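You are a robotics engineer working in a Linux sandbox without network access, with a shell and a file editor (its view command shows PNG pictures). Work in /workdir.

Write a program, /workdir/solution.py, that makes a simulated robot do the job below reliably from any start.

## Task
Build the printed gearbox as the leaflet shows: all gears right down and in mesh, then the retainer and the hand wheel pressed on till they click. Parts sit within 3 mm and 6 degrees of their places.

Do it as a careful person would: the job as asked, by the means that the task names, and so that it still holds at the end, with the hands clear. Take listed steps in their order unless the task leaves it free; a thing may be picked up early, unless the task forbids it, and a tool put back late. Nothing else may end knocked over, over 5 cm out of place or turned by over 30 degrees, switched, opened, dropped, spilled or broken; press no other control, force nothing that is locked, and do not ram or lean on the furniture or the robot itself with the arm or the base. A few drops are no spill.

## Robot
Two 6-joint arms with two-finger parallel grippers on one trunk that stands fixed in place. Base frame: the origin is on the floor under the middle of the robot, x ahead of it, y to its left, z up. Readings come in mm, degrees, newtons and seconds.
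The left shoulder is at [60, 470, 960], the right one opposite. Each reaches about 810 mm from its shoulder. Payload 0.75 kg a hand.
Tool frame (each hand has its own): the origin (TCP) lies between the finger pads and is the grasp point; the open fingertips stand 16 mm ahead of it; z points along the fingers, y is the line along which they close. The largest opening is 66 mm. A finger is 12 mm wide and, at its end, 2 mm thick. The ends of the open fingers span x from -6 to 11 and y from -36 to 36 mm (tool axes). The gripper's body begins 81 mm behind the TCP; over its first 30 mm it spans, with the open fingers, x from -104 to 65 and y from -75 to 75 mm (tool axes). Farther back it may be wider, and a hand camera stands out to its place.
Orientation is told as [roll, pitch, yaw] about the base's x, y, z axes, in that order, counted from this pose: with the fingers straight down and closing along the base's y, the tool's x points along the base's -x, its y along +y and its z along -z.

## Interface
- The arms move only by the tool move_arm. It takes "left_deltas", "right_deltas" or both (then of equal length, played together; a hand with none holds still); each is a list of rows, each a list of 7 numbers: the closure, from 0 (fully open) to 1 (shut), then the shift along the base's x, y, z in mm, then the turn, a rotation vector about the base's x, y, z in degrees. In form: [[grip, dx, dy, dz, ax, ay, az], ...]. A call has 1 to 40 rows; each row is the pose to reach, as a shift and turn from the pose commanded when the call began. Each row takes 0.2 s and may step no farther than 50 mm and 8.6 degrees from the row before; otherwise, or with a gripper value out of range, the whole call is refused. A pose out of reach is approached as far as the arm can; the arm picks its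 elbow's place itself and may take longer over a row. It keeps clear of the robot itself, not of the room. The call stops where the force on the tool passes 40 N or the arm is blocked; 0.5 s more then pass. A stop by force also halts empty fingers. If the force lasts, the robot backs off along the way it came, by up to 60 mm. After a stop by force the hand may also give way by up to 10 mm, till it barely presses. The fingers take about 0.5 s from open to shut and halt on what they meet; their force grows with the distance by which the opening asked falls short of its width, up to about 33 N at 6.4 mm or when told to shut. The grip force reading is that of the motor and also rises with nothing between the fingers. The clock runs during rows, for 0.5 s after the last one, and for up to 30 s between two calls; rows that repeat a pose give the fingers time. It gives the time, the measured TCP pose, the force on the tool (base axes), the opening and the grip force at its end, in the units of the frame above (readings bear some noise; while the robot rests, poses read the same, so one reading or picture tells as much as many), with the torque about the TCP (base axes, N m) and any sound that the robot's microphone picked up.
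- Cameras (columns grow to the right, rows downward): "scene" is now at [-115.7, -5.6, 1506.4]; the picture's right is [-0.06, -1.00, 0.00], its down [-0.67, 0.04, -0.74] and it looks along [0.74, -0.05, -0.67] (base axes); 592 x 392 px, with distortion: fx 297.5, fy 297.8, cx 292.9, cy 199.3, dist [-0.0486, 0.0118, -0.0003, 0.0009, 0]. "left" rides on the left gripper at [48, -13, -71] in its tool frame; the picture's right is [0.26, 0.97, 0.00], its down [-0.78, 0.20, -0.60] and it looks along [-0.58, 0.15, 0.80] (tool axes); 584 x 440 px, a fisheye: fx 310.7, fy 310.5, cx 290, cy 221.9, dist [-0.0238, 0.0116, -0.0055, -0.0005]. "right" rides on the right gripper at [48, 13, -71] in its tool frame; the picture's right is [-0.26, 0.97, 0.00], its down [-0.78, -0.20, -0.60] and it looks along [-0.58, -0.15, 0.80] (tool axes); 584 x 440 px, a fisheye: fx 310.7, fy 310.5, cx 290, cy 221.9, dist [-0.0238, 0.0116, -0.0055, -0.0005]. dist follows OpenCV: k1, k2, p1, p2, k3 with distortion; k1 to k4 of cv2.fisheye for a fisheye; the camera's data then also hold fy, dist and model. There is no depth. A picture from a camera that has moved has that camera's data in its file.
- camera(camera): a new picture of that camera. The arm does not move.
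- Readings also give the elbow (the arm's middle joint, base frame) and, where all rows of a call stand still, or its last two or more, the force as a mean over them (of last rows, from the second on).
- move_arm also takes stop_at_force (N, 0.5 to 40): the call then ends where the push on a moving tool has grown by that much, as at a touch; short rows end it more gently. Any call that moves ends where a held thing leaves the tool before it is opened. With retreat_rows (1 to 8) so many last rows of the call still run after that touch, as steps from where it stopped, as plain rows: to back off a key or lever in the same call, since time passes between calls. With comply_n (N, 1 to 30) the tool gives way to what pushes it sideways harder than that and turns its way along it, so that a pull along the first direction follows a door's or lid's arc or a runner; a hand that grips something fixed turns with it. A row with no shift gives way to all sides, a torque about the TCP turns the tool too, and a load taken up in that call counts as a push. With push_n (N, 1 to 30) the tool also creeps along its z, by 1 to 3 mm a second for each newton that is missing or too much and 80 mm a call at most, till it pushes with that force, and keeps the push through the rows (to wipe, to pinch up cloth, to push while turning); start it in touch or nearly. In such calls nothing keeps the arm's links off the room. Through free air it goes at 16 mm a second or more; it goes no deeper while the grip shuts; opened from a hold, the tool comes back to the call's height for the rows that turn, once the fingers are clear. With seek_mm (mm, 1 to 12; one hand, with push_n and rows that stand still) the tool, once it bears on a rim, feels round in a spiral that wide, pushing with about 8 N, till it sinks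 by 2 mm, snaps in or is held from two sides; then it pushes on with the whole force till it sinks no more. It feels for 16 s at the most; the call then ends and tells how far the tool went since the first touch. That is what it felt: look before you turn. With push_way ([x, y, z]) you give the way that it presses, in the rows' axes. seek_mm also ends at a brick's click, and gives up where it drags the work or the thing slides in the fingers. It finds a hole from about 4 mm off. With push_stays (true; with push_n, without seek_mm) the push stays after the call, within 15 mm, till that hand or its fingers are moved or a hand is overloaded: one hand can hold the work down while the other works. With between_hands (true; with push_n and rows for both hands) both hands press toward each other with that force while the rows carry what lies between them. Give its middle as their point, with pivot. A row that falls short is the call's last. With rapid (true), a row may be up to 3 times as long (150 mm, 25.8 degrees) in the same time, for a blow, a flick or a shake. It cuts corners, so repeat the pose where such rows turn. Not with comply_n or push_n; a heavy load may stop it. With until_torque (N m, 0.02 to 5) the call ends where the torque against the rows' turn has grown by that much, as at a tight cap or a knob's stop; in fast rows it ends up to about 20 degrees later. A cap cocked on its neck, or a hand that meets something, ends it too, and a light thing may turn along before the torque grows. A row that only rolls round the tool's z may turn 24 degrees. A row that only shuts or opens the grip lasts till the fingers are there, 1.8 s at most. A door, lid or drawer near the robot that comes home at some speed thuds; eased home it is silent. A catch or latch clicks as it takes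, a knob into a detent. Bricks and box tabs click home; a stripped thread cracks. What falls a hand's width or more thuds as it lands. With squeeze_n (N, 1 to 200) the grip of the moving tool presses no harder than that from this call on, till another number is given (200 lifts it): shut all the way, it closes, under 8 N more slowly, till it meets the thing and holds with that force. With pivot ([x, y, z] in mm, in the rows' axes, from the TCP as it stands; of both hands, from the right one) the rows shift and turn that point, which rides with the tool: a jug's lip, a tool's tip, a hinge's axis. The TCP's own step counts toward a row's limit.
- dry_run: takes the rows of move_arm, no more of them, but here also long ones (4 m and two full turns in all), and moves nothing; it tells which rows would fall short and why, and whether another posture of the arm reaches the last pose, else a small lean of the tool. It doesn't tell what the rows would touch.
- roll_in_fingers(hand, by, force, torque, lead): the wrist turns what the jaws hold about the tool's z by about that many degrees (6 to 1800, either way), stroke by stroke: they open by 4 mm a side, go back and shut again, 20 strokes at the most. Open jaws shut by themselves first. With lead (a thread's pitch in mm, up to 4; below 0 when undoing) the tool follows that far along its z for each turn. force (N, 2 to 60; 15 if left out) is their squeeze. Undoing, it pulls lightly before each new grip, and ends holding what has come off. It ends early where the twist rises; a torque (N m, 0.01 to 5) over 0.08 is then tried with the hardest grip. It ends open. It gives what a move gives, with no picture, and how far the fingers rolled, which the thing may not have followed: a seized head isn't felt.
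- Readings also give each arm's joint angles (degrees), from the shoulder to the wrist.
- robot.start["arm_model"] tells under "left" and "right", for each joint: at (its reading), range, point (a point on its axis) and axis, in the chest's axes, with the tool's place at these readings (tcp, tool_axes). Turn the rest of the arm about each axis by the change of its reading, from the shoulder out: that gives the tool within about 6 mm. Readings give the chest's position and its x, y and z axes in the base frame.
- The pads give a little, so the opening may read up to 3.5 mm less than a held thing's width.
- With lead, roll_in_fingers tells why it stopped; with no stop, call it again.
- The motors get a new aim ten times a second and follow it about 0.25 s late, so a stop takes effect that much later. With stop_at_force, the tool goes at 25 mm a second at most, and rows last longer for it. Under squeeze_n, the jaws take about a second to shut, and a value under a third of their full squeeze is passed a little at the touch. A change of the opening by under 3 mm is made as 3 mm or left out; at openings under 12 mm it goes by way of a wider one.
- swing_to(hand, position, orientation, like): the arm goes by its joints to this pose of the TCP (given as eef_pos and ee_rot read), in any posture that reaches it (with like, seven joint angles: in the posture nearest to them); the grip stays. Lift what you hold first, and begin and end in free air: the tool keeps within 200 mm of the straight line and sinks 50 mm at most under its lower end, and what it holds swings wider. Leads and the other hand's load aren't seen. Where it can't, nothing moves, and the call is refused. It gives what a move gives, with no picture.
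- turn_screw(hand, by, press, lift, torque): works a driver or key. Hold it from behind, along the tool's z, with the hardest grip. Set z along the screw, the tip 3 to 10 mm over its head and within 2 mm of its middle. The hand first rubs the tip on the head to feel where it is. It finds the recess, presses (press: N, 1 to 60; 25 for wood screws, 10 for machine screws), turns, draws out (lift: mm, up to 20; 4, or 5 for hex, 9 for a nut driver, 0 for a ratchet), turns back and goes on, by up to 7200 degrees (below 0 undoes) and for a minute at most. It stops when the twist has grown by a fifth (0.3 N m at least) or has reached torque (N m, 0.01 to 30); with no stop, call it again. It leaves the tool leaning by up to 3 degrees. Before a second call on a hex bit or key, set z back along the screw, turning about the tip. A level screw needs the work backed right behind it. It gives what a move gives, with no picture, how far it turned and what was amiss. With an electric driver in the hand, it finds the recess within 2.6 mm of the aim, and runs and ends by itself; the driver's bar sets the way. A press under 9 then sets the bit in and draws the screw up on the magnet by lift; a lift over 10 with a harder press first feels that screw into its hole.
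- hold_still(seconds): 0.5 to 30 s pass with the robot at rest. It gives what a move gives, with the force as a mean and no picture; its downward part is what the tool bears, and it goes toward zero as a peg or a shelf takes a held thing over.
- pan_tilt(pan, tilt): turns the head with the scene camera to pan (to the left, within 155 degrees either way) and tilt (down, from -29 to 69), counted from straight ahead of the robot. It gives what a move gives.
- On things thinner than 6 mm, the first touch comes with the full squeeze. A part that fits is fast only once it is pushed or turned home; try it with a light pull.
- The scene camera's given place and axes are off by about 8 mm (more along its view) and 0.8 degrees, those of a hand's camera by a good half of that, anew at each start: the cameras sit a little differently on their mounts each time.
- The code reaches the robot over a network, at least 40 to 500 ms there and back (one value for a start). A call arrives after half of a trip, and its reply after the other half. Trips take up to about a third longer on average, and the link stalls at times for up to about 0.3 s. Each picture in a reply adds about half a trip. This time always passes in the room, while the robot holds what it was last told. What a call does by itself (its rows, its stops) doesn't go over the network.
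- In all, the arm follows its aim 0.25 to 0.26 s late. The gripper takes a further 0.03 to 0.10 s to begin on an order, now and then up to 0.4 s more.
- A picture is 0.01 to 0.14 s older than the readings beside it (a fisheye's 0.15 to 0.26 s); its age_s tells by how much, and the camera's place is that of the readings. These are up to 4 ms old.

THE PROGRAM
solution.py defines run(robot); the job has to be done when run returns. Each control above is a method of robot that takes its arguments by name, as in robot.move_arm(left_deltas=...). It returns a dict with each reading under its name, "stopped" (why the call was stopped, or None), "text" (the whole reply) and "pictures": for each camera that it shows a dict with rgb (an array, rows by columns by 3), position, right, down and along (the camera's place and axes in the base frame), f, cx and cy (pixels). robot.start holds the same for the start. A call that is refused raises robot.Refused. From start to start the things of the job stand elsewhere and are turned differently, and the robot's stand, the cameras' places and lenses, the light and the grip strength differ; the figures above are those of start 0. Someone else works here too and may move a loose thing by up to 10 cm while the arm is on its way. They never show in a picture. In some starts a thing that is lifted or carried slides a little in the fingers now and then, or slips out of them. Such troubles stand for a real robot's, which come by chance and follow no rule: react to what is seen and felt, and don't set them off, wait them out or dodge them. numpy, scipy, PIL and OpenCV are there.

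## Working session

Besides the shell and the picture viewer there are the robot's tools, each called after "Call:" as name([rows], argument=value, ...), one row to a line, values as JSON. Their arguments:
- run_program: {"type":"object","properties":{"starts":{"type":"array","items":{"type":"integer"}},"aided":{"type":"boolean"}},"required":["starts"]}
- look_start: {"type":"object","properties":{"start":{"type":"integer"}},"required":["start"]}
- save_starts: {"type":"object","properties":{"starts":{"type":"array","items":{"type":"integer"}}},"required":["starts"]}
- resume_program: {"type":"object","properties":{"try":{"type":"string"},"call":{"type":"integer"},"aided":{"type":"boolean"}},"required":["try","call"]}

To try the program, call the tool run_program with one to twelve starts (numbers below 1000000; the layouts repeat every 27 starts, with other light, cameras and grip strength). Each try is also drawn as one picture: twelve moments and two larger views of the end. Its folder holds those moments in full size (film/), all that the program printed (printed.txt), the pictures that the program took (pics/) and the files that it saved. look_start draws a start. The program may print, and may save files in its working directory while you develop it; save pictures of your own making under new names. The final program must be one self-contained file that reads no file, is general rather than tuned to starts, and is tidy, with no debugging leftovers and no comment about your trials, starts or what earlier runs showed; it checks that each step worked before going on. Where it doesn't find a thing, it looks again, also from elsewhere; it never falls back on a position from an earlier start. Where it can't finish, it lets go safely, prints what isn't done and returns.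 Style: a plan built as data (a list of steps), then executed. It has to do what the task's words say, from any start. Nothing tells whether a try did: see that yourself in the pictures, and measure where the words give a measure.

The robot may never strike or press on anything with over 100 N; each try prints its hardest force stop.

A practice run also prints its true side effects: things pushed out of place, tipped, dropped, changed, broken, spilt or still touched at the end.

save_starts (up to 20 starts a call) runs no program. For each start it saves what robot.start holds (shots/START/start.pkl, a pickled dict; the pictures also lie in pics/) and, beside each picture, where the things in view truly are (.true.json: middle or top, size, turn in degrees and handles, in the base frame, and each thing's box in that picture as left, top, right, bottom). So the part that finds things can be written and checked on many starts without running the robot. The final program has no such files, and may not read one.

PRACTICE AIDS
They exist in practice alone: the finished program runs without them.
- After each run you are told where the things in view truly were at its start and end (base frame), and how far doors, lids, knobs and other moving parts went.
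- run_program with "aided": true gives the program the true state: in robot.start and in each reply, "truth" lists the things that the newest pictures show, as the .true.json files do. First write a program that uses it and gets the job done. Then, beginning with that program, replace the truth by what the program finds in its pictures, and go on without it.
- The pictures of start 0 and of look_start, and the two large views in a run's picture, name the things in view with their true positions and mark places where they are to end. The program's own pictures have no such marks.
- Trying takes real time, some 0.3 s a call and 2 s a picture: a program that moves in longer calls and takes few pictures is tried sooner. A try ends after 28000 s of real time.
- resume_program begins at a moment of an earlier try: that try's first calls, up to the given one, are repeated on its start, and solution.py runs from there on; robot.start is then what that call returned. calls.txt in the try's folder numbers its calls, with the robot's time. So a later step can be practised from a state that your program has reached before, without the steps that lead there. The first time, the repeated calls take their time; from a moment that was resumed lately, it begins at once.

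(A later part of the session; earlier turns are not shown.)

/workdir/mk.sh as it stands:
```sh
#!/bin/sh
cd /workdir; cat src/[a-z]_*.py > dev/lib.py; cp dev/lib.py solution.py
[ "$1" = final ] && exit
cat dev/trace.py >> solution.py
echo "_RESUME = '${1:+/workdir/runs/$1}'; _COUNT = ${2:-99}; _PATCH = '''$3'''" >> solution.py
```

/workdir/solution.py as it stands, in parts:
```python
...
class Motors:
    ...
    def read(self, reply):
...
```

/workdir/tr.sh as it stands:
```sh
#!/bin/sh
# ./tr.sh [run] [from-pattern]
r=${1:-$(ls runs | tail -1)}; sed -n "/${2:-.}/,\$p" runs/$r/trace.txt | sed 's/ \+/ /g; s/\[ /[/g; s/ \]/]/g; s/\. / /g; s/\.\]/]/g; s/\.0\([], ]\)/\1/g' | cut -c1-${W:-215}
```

Call:
resume_program(try="030_start100", call=178, aided=true)

```text
start 100: the program ran to its end; ended at 699 s after 142 calls; force stops 0; side effects: none; picture: runs/032_start100/film.png
truly, at the start (base frame, mm): sun gear middle [472.0, 145.0, 779.0], turned -79.0 degrees; planet gear middle [413.0, -167.0, 758.0], turned 36.0 degrees; planet gear middle [415.0, -255.0, 758.0], turned -176.0 degrees; planet gear middle [619.0, -156.0, 762.0], turned -18.0 degrees; ring gear middle [625.0, 162.0, 757.0], turned 83.0 degrees; three-armed retainer middle [600.0, -256.0, 763.0], turned -70.0 degrees; hand wheel middle [468.0, 70.0, 759.0], turned -81.0 degrees; gearbox base middle [555.0, -60.0, 771.0], turned -90.0 degrees; gearbox kit board middle [550.0, -60.0, 745.0], turned -90.0 degrees; folded teal t-shirt middle [522.0, -500.0, 792.0], turned -90.0 degrees; folded teal t-shirt middle [533.0, -501.0, 771.0], turned -89.0 degrees; teal t-shirt middle [565.0, 424.0, 779.0], its own corners (two of the hem, then the upper outer ends) [[560.0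, 343.0, 746.0], [542.0, 419.0, 745.0], [663.0, 440.0, 745.0], [492.0, 363.0, 747.0]], the middle of its top edge [618.0, 514.0, 745.0], 17% lying open; folded teal t-shirt middle [525.0, -497.0, 750.0], turned -91.0 degrees; washing tub middle [575.0, 415.0, 770.0], turned 0.0 degrees
truly, at the end (base frame, mm): sun gear middle [556.0, -63.0, 789.0], turned -114.0 degrees; planet gear middle [540.0, -37.0, 772.0], turned -140.0 degrees; planet gear middle [541.0, -89.0, 772.0], turned -139.0 degrees; planet gear middle [585.0, -63.0, 772.0], turned -19.0 degrees; ring gear middle [556.0, -62.0, 767.0], turned 169.0 degrees; three-armed retainer middle [566.0, -63.0, 788.0], turned -89.0 degrees; hand wheel middle [556.0, -63.0, 816.0], turned -94.0 degrees; teal t-shirt middle [565.0, 424.0, 779.0], its own corners (two of the hem, then the upper outer ends) [[560.0, 343.0, 746.0], [542.0, 419.0, 745.0], [663.0, 440.0, 745.0], [492.0, 363.0, 747.0]], the middle of its top edge [618.0, 514.0, 745.0], 17% lying open; folded teal t-shirt middle [522.0, -500.0, 792.0], turned -90.0 degrees; washing tub middle [575.0, 415.0, 770.0], turned 0.0 degrees; folded teal t-shirt middle [533.0, -501.0, 771.0], turned -89.0 degrees; folded teal t-shirt middle [525.0, -497.0, 750.0], turned -91.0 degrees; gearbox base middle [555.0, -63.0, 771.0], turned -89.0 degrees; boxed spool middle [350.0, 746.0, 1055.0], turned 0.0 degrees; gearbox kit board middle [550.0, -60.0, 745.0], turned -90.0 degrees; boxed spool middle [435.0, 754.0, 1055.0], turned 0.0 degrees
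```

```bash
cd /workdir; python3 dev/sum.py 032; ./mk.sh 030_start100/snap_206_deliver.pkl 4 "Job.snap_on = lambda s, m: None"
```

```text
Traceback (most recent call last):
  File "/workdir/dev/sum.py", line 14, in <module>
    elif s.startswith('lower'): pecks[-1]+='.' if 'True' in s else 'x'
                                ~~~~~^^^^
IndexError: list index out of range
```

Call:
resume_program(try="030_start100", call=206, aided=true)

```text
start 100: the program ran to its end; ended at 544 s after 85 calls; force stops 0; side effects: none; picture: runs/033_start100/film.png
truly, at the start (base frame, mm): sun gear middle [472.0, 145.0, 779.0], turned -79.0 degrees; planet gear middle [413.0, -167.0, 758.0], turned 36.0 degrees; planet gear middle [415.0, -255.0, 758.0], turned -176.0 degrees; planet gear middle [619.0, -156.0, 762.0], turned -18.0 degrees; ring gear middle [625.0, 162.0, 757.0], turned 83.0 degrees; three-armed retainer middle [600.0, -256.0, 763.0], turned -70.0 degrees; hand wheel middle [468.0, 70.0, 759.0], turned -81.0 degrees; gearbox base middle [555.0, -60.0, 771.0], turned -90.0 degrees; gearbox kit board middle [550.0, -60.0, 745.0], turned -90.0 degrees; folded teal t-shirt middle [522.0, -500.0, 792.0], turned -90.0 degrees; folded teal t-shirt middle [533.0, -501.0, 771.0], turned -89.0 degrees; teal t-shirt middle [565.0, 424.0, 779.0], its own corners (two of the hem, then the upper outer ends) [[560.0, 343.0, 746.0], [542.0, 419.0, 745.0], [663.0, 440.0, 745.0], [492.0, 363.0, 747.0]], the middle of its top edge [618.0, 514.0, 745.0], 17% lying open; folded teal t-shirt middle [525.0, -497.0, 750.0], turned -91.0 degrees; washing tub middle [575.0, 415.0, 770.0], turned 0.0 degrees
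truly, at the end (base frame, mm): sun gear middle [556.0, -61.0, 789.0], turned -116.0 degrees; planet gear middle [540.0, -36.0, 772.0], turned -137.0 degrees; planet gear middle [541.0, -87.0, 772.0], turned -139.0 degrees; planet gear middle [586.0, -61.0, 772.0], turned -17.0 degrees; ring gear middle [556.0, -62.0, 767.0], turned 20.0 degrees; three-armed retainer middle [567.0, -61.0, 788.0], turned -89.0 degrees; hand wheel middle [556.0, -61.0, 816.0], turned -95.0 degrees; teal t-shirt middle [565.0, 424.0, 779.0], its own corners (two of the hem, then the upper outer ends) [[560.0, 343.0, 746.0], [542.0, 419.0, 745.0], [663.0, 440.0, 745.0], [492.0, 363.0, 747.0]], the middle of its top edge [618.0, 514.0, 745.0], 17% lying open; folded teal t-shirt middle [522.0, -500.0, 792.0], turned -90.0 degrees; washing tub middle [575.0, 415.0, 770.0], turned 0.0 degrees; folded teal t-shirt middle [533.0, -501.0, 771.0], turned -89.0 degrees; folded teal t-shirt middle [525.0, -497.0, 750.0], turned -91.0 degrees; gearbox base middle [556.0, -61.0, 771.0], turned -89.0 degrees; boxed spool middle [350.0, 746.0, 1055.0], turned 0.0 degrees; gearbox kit board middle [550.0, -60.0, 745.0], turned -90.0 degrees; boxed spool middle [435.0, 754.0, 1055.0], turned 0.0 degrees
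```

```bash
cd /workdir; W=170 ./tr.sh 033_start100 | head -90
```

```text
[206 0+0s] put cost 0.1 home [552 -60] hd 10 ln 25 drop 0 q [56 51 53]
[208 1+7s] miss [-2.9 1.2 45.7 -0.1 0.6 0] m0.57 a1.38/ F [-0.7 -0.7 0.9] TRUE [7 1 84] t0 y-89 base [556 -61 -89]
[210 1+12s] miss [-0.8 -1 33.1 0 0.6 0.2] m0.58 a1.40/ F [2.2 2.6 0.3] TRUE [9 -1 71] t0 y-89 base [556 -61 -89]
[212 2+16s] miss [0.9 -0.1 37 -0.1 -0 -0.5] m0.58 a1.40/ F [-3.4 -4.4 -0.2] TRUE [11 0 75] t1 y-89 base [556 -61 -89]
[216 2+27s] lower True [-1.5 -0.8 1.3 -0.4]
[217 3+29s] miss [0.1 0.3 26 -0.2 0.5 0.1] m0.58 a1.40/ F [-2.1 -2.1 -0.4] TRUE [10 0 64] t1 y-89 base [556 -61 -89]
[223 3+73s] lower True [-2.1 0.2 0.5 2.4 2 3.5]
[224 3+75s] miss [-0.1 0 1.6 -0.1 -0.5 -0.1] m0.60 a1.25/ F [-5.3 -3.3 3.5] TRUE [11 0 39] t0 y-89 base [556 -61 -89]
[226 3+95s] ABOVE
[233 3+125s] lower False [0.8 3.7 4.7]
[234 3+134s] bear -> [1.8 2 3.1] 818.4
[235 3+142s] bear -> [2.2 3 12] 818.0
[236 3+150s] bear -> [0.6 -0.5 15.8] 817.8
[237 3+158s] SAID ['heard: snap']
[237 3+158s] bear -> [3.3 2.8 16.8] 817.0
[238 3+166s] bear -> [5.8 5.3 29.7] 816.7
[244 5+182s] inspect PLACED retainer a1.34/ m0.59/ [0.1 0.1 0.4] TRUE [11 0 38] t0 y-89 base [556 -61 -89]
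[244 5+182s] == retainer pressed on till it clicks
[244 5+182s] == hand wheel pressed on till it clicks
[244 5+182s] plan right hand w [464.4 70.4 749.3] tilt 0 yaw 14 s0.73 d188 cost 0.5 pick hd 54 ln 35 open 55 -> home [552 -60] hd 40 ln 35 drop 0 q [46 71 28]
[246 6+187s] looked -> hand w [463.3 70.1 748.2] tilt 0 yaw 14 s0.88 d144
[246 6+187s] plan right hand w [463.3 70.1 748.2] tilt 0 yaw 14 s0.88 d144 cost 0.7 pick hd 54 ln 35 open 55 -> home [552 -60] hd 40 ln 35 drop 0 q [46 71 28]
[249 6+192s] follow True m0.52 [463.5 70 748.3] 0
[251 7+196s] follow True m0.47 [463.6 70 747.8] 0
[254 9+204s] held hand wheel m0.49 open 32.8 change [-0.6 -0.3 -0.9 -0.1 0.5 0.1] tip [4.2 3.4 8]
[254 9+204s] put cost 0 home [552 -60] hd 40 ln 36 drop 0 q [46 71 28]
[256 9+213s] miss [-0 0.5 26.2 0.3 -0.4 0] m0.51 a1.43/ F [5.4 4.4 -1.8] TRUE [-1 0 92] t1 y-94 base [556 -61 -89]
[258 10+217s] miss [1.1 0.4 18.5 0.5 -0.4 -0.3] m0.53 a1.40/ F [-2.9 -2.1 0.2] TRUE [1 0 85] t1 y-95 base [556 -61 -89]
[264 10+236s] lower True [1 0.7 1.5 0.6 0.4 0.1]
[265 10+238s] miss [0.4 -0.1 5.5 0.1 0.4 -0.2] m0.52 a1.37/ F [-1.6 -1.5 0.1] TRUE [0 0 71] t0 y-95 base [556 -61 -89]
[267 10+257s] lower True [1 1.8]
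[268 11+259s] miss [0.2 -0.1 1.8 -0.2 -0.5 0.1] m0.49 a1.36/ F [-2.1 -2.2 1.8] TRUE [0 0 68] t1 y-94 base [556 -61 -89]
[270 11+269s] ABOVE
[278 11+289s] lower True [1.9 1.6 1.4 1.6 3.2]
[279 11+298s] bear -> [-2.2 -1.7 8.9] 842.8
[280 11+306s] bear -> [2.3 1.8 12.2] 842.3
[281 11+314s] bear -> [0.2 0.9 16.9] 842.2
[282 11+322s] SAID ['heard: snap']
[282 11+322s] bear -> [2.9 1.4 20.6] 841.1
[283 11+330s] bear -> [3.6 3.2 25.3] 840.9
[289 12+346s] inspect PLACED hand wheel a1.39/ m0.52/ [0.1 -0.2 -0.4] TRUE [0 0 66] t0 y-95 base [556 -61 -89]
[289 12+346s] == hands clear
[291 12+351s] end
```

```bash
cd /workdir; ls -d runs/02[4-9]* runs/030* | wc -l; grep -l "not in the fingers" runs/02[4-9]*/trace.txt runs/030*/trace.txt; grep -h "TROUBLE in weigh_up" runs/02[4-9]*/trace.txt runs/030*/trace.txt | cut -c1-120; grep -c "thud" runs/02[4-9]*/trace.txt runs/030*/trace.txt | grep -v ":0"; ./mk.sh final; python3 - <<'E'
import ast,re,collections
s=open('solution.py').read(); t=ast.parse(s)
names=collections.Counter(re.findall(r'[A-Za-z_]\w*',s))
defs=set()
for n in ast.walk(t):
    if isinstance(n,(ast.FunctionDef,ast.ClassDef)): defs.add(n.name)
    if isinstance(n,ast.Name) and isinstance(n.ctx,ast.Store): defs.add(n.id)
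    if isinstance(n,ast.Attribute) and isinstance(n.ctx,ast.Store): defs.add(n.attr)
print('once:',[d for d in defs if names[d]<2])
for f in ast.walk(t):
    if isinstance(f,ast.FunctionDef):
        st={n.id for n in ast.walk(f) if isinstance(n,ast.Name) and isinstance(n.ctx,ast.Store)}|{a.arg for a in f.args.args}
        ld={n.id for n in ast.walk(f) if isinstance(n,ast.Name) and isinstance(n.ctx,ast.Load)}
        if st-ld-{'_','self'}: print(f.name,st-ld-{'_','self'})
L=s.split('\n'); print([sum(len(l)>w for l in L) for w in (120,130,140,150)])
E
grep -n "" src/*.py | awk -F: '{l=$0; sub(/^[^:]*:[^:]*:/,"",l); if (length(l)>132) print $1":"$2" "length(l)}' | tr '\n' ' '; python3 -m black --version; python3 -m pyflakes --version
```

```text
50
runs/024_start20/trace.txt
runs/030_start11/trace.txt
[169 92+528s] TROUBLE in weigh_up the ring gear is not in the fingers
[210 217+561s] TROUBLE in weigh_up it can't be seen how the retainer sits in the fingers
[212 217+564s] TROUBLE in weigh_up it can't be seen how the retainer sits in the fingers
[239 221+631s] TROUBLE in weigh_up it can't be seen how the retainer sits in the fingers
[271 229+698s] TROUBLE in weigh_up it can't be seen how the retainer sits in the fingers
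[273 230+701s] TROUBLE in weigh_up it can't be seen how the retainer sits in the fingers
[308 238+778s] TROUBLE in weigh_up it can't be seen how the retainer sits in the fingers
[310 238+781s] TROUBLE in weigh_up it can't be seen how the retainer sits in the fingers
[336 242+846s] TROUBLE in weigh_up it can't be seen how the retainer sits in the fingers
[338 242+852s] TROUBLE in weigh_up it can't be seen how the retainer sits in the fingers
[178 223+513s] TROUBLE in weigh_up the ring gear is not in the fingers
once: ['run']
[75, 35, 17, 5]
src/c_kit.py:37 144 src/c_kit.py:43 149 src/c_kit.py:54 145 src/e_find.py:18 134 src/e_find.py:34 151 src/e_find.py:35 140 src/e_find.py:36 148 src/e_find.py:87 138 src/e_find.py:124 142 src/f_arm.py:22 134 src/f_arm.py:113 137 src/f_arm.py:151 155 src/f_arm.py:179 145 src/f_arm.py:185 147 src/f_arm.py:192 146 src/f_arm.py:221 151 src/f_arm.py:273 149 src/g_bench.py:78 134 src/g_bench.py:131 140 src/g_bench.py:132 144 src/g_bench.py:147 135 src/g_bench.py:224 152 src/g_bench.py:231 135 src/g_bench.py:239 136 src/g_bench.py:332 136 src/h_job.py:35 147 src/h_job.py:196 133 src/h_job.py:267 144 src/h_job.py:297 138 src/h_job.py:458 154 
python3.13: No module named black
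python3.13: No module named pyflakes
```

```bash
cd /workdir; cp -r src dev/src_v4; cp solution.py /tmp/before.py; grep -n "" src/*.py | awk -F: '{l=$0; sub(/^[^:]*:[^:]*:/,"",l); if (length(l)>125) print $1":"$2":"l}' | sed 's/src\/\(.\)_[a-z]*.py/\1/'
```

```text
c:17:    grips: tuple = ()  # the height that the fingertips stay above, and how far level fingers reach past its middle; the best first
c:37:RING_TOOTH = mirrored(*[(x, y, z) for x, y in ((47.9, 1.8), (43.0, 0.9)) for z in (2, 12)], *[(x, 0, z) for x in (47.9, 43.0) for z in (0, 14)])
c:39:RETAINER_ARM = [block((8, 54), (-6, 6), (10.2, 15.4)), rod(9.1, 9.8, 15.5, x=PIN_CIRCLE), block((48.5, 54), (-4.8, 4.8), (0, 10.2))]
c:43:    [rod(40, 0, 3.7), lathe((62, 3.7), (62, PLATE - 1), (61, PLATE)), pin(STUB_TOP), *around(3, pin(PIN_TOP, PIN_CIRCLE))], period=120, spacing=1.5))
c:54:    [rod(13, 9.5, 24.8), *around(3, *RETAINER_ARM)], [rod(6.35, 0, 24.8), *around(3, rod(4.2, 0, 15.5, x=PIN_CIRCLE))], period=120, spacing=1.5),
e:18:    solid = cv2.morphologyEx((likeness > 0.4).astype(np.uint8), cv2.MORPH_CLOSE, cv2.getStructuringElement(cv2.MORPH_ELLIPSE, (5, 5)))
e:25:    """For each colour of the kit, how much each pixel looks like it, from 0 to 1. In shadow, the board tints things brown."""
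e:34:        "yellow": ramp((b - 0.03) / g / np.clip(top, 0.4, 1.2), 0.45, 0.25) * ramp(g / r, 0.53, 0.61) * ramp(g / r, 1.15, 1.0) * ramp(top, 0.08, 0.16),
e:35:        "black": filled(np.maximum(ramp(top, 0.33, 0.22), plain * ramp(top, 0.62, 0.5)) * ramp((g - r) / top, 0.3, 0.15) * (1 - near_teal)),
e:36:        "white": ramp(b / r - 0.38 * np.minimum(top, 1.35), 0.3, 0.42) * ramp(r / top, 0.72, 0.82) * ramp(g / r, 0.62, 0.72) * ramp(top, 0.16, 0.3),
e:87:    peaks = (best == cv2.dilate(best, np.ones((13, 13)))) & (best > 0.25) & (np.linalg.norm(points[..., :2] - near[:2], axis=-1) < within)
e:124:            if covered >= max(0.3, outlines[0][0] - 0.1, best + handicap - 0.2) and all(np.abs(rot - s[:3, :3]).max() > 0.15 for s in starts):
f:22:    links = [(2, q[0], 0), (1, q[1], UPPER_ARM), (1, q[2] - 90, [FOREARM, 0, 0]), (0, q[3], 0), (1, q[4], 0), (0, q[5], [HAND, 0, 0])]
f:42:    wrist = np.arctan2(m[..., 1, 0], -m[..., 2, 0]), np.arccos(np.clip(m[..., 0, 0], -1, 1)), np.arctan2(m[..., 0, 1], m[..., 0, 2])
f:104:        load = sum(kg / 1000 * (np.cross(UP, at - places) * axes).sum(1) * (np.arange(6) < joints) for kg, at, joints in weights)
f:113:            rows = [[float(v) for v in (g, *difference(chain(a, self.shoulder)[0], start))] for a, g in zip(aims[k : k + 40], grips[k:])]
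f:151:            self.bias[(self.way > 0).astype(int), np.arange(6)] += np.clip(last - self.q, -0.5, 0.5) * (np.abs(step) > 1) * [0.1, 0.25, 0.1, 0.1, 0.1, 0.1]
f:179:FINGER_OUTLINE = np.array([[(16.1, 17.2, -20), (8.6, 2.1, 16.3)], [(8.6, 0.1, 16.3), (-1.3, 0.1, 16.3)], [(-1.3, 0.1, 16.3), (-13.9, 3.5, -20)]])
f:181:    np.array([(x, y, 16.3) for x in (8.6, -1.3) for y in (0, 2.1)] + [(x, y, -35) for x in (19.2, -19.2) for y in (3.5, 23.4)]),
f:185:HAND_BODY = Shape([block((-25, 25), (-75, 75), (-111, -62)), block((-104, 25), (-45, 45), (-150, -100)), block((-35, 35), (-35, 35), (-235, -150)),
f:186:                   mirrored((25, 36, -64), (56, 36, -64), (68, 36, -82), (68, 36, -115), (25, 36, -115))], spacing=50, cell=2)
f:192:    fingers = [f.skin[(f.skin[:, 2] > -25) | (np.arange(len(f.skin)) % 3 == 0)] + [0, sign * opening / 2, 0] for f, sign in zip(FINGERS, (1, -1))]
f:221:        x = least_squares(lambda x: np.r_[((project(x) - target) * normal).sum(1) * strength / 0.3, x / [6, 6, 6, 0.5, 0.5, 0.5]], x, loss="soft_l1").x
f:273:        poses = np.array([frame(turn(*gap[3:] * share) @ start[:3, :3], start[:3, 3] + gap[:3] * share) for share in (np.arange(count) + 1) / count])
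f:283:            if not self.move(shifted(pose, UP * left), 3, False) or self.force[2] > 4.5 or self.tool[2, 3] - pose[2, 3] - left > 5:
g:72:            table, outward = top - BOARD_SIZE[2], yaw_of(self.board.pose) + bearing(np.sign(local) * (beyond == beyond.max()))
g:78:        if propped or any(np.linalg.norm((apply(b.pose, b.shape.corners) - point)[:, :2], axis=1).min() < shape.radius for b in near):
g:129:            others = [Body(p.shape, p.pose, used=False) for p in [self.base, *self.parts] if getattr(p, "kind", None) is not kind]
g:131:            peaks = colour_peaks(view, maps[kind], shape, self.board.pose[2, 3], self.board.pose[:3, 3], 420)[: 2 * room + 1 if room else 0]
g:132:            spots += [peak for peak in peaks if all(angle_between(peak - eye, spot - eye) > 800 / np.linalg.norm(spot - eye) for spot in spots)]
g:147:                    body.pose = resting(view, shape, body.pose[:3, :3], apply(body.pose, shape.middle), self.support(body.pose[:3, 3]))
g:151:            found = [p for k, p in enumerate(found) if all(np.linalg.norm(p.middle - other.middle) > 22 for other in found[:k])]
g:175:        """Height over the board or table; beside and behind the board taller things are allowed for, and before it the robot."""
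g:224:    """The pose in which a part is set down by a tool at this pose in its frame: where the hand would lie too flat, a little tilted, to rock upright."""
g:231:    """Tool poses in the part's frame and over a spot where it is set down, by heading and by style; and each style's lean and rank."""
g:239:    return headings @ np.array(poses), headings @ np.array([tipped(kind.shape, pose) @ pose for pose in poses]), *np.array(styles).T[:2]
g:332:                return Move(least[style], hand, part, hold, openings[k, style][1], places[h, style] @ hold, spot, seat, drops[h, style])
h:5:SWEEP = [(x, y, 0.0) for x in (40, -110, -230) for y in (-240, -120, 0, 120, 240)]  # where to search, from the board's middle
h:35:        gaps = np.array([difference(spun(pose, wrap(yaw_of(pose) - yaw_of(base), 120) - yaw_of(pose) + yaw_of(base)), base) for pose in sighted()])
h:71:            ups, downs = [[shifted(p, UP * rise) for rise in np.linspace(0, max(level - p[2, 3], 0), 4)] for p in (start, goal)]
h:163:        return next((p for p in self.bench.loose(part.kind) if p.far < 260 and np.linalg.norm(p.middle - part.middle) < 25), None)
h:196:            tried.append((sum(body.match * body.seen for body in fixed) / max(seen, 120), view.pose, [part.pose for part in placed]))
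h:199:        for shift, gear_turn in [*[(np.zeros(3), a) for a in (0, 10, -10)], *[(7 * direction(a), 0) for a in range(0, 360, 60)]]:
h:200:            try_from(shifted(guess, shift), [spun(pose, gear_turn * part.kind.gearing) for part, pose in zip(placed, poses[1:])])
h:267:        for guesses, enough in (([start], np.inf if thorough else 0.88 * part.score), (near, np.clip(0.85 * part.score, 0.42, 0.5)), (wide, 0)):
h:270:                fit(view, [tried[-1], *others], None, (4, 3, 2, 1.5, 1.2, 1.2) if guess is start else (10, 8, 6, 4, 3, 2, 1.5, 1.2))
h:297:            heading = np.clip(wrap(heading - bearing(move.part.middle - hand.shoulder)), -110, 110) + attempt * self.luck.uniform(-12, 12)
h:309:            tried.append(Body(part.shape, shifted(part.pose, shift), (3, 3, 3, *[0.5 if tilt_of(part.pose) < 4 else 4] * 2, 4)))
h:458:        home = frame(turn(z=yaw_of(released) + (0 if phase is None else wrap(phase - yaw_of(released), kind.shape.period))), apply(bench.base.pose, seat))
h:466:            tried.append(Body(kind.shape, spun(shifted(home, UP * height), spin * kind.shape.period / 3), (0.3, 0.3, 4, 1, 1, 4)))
```

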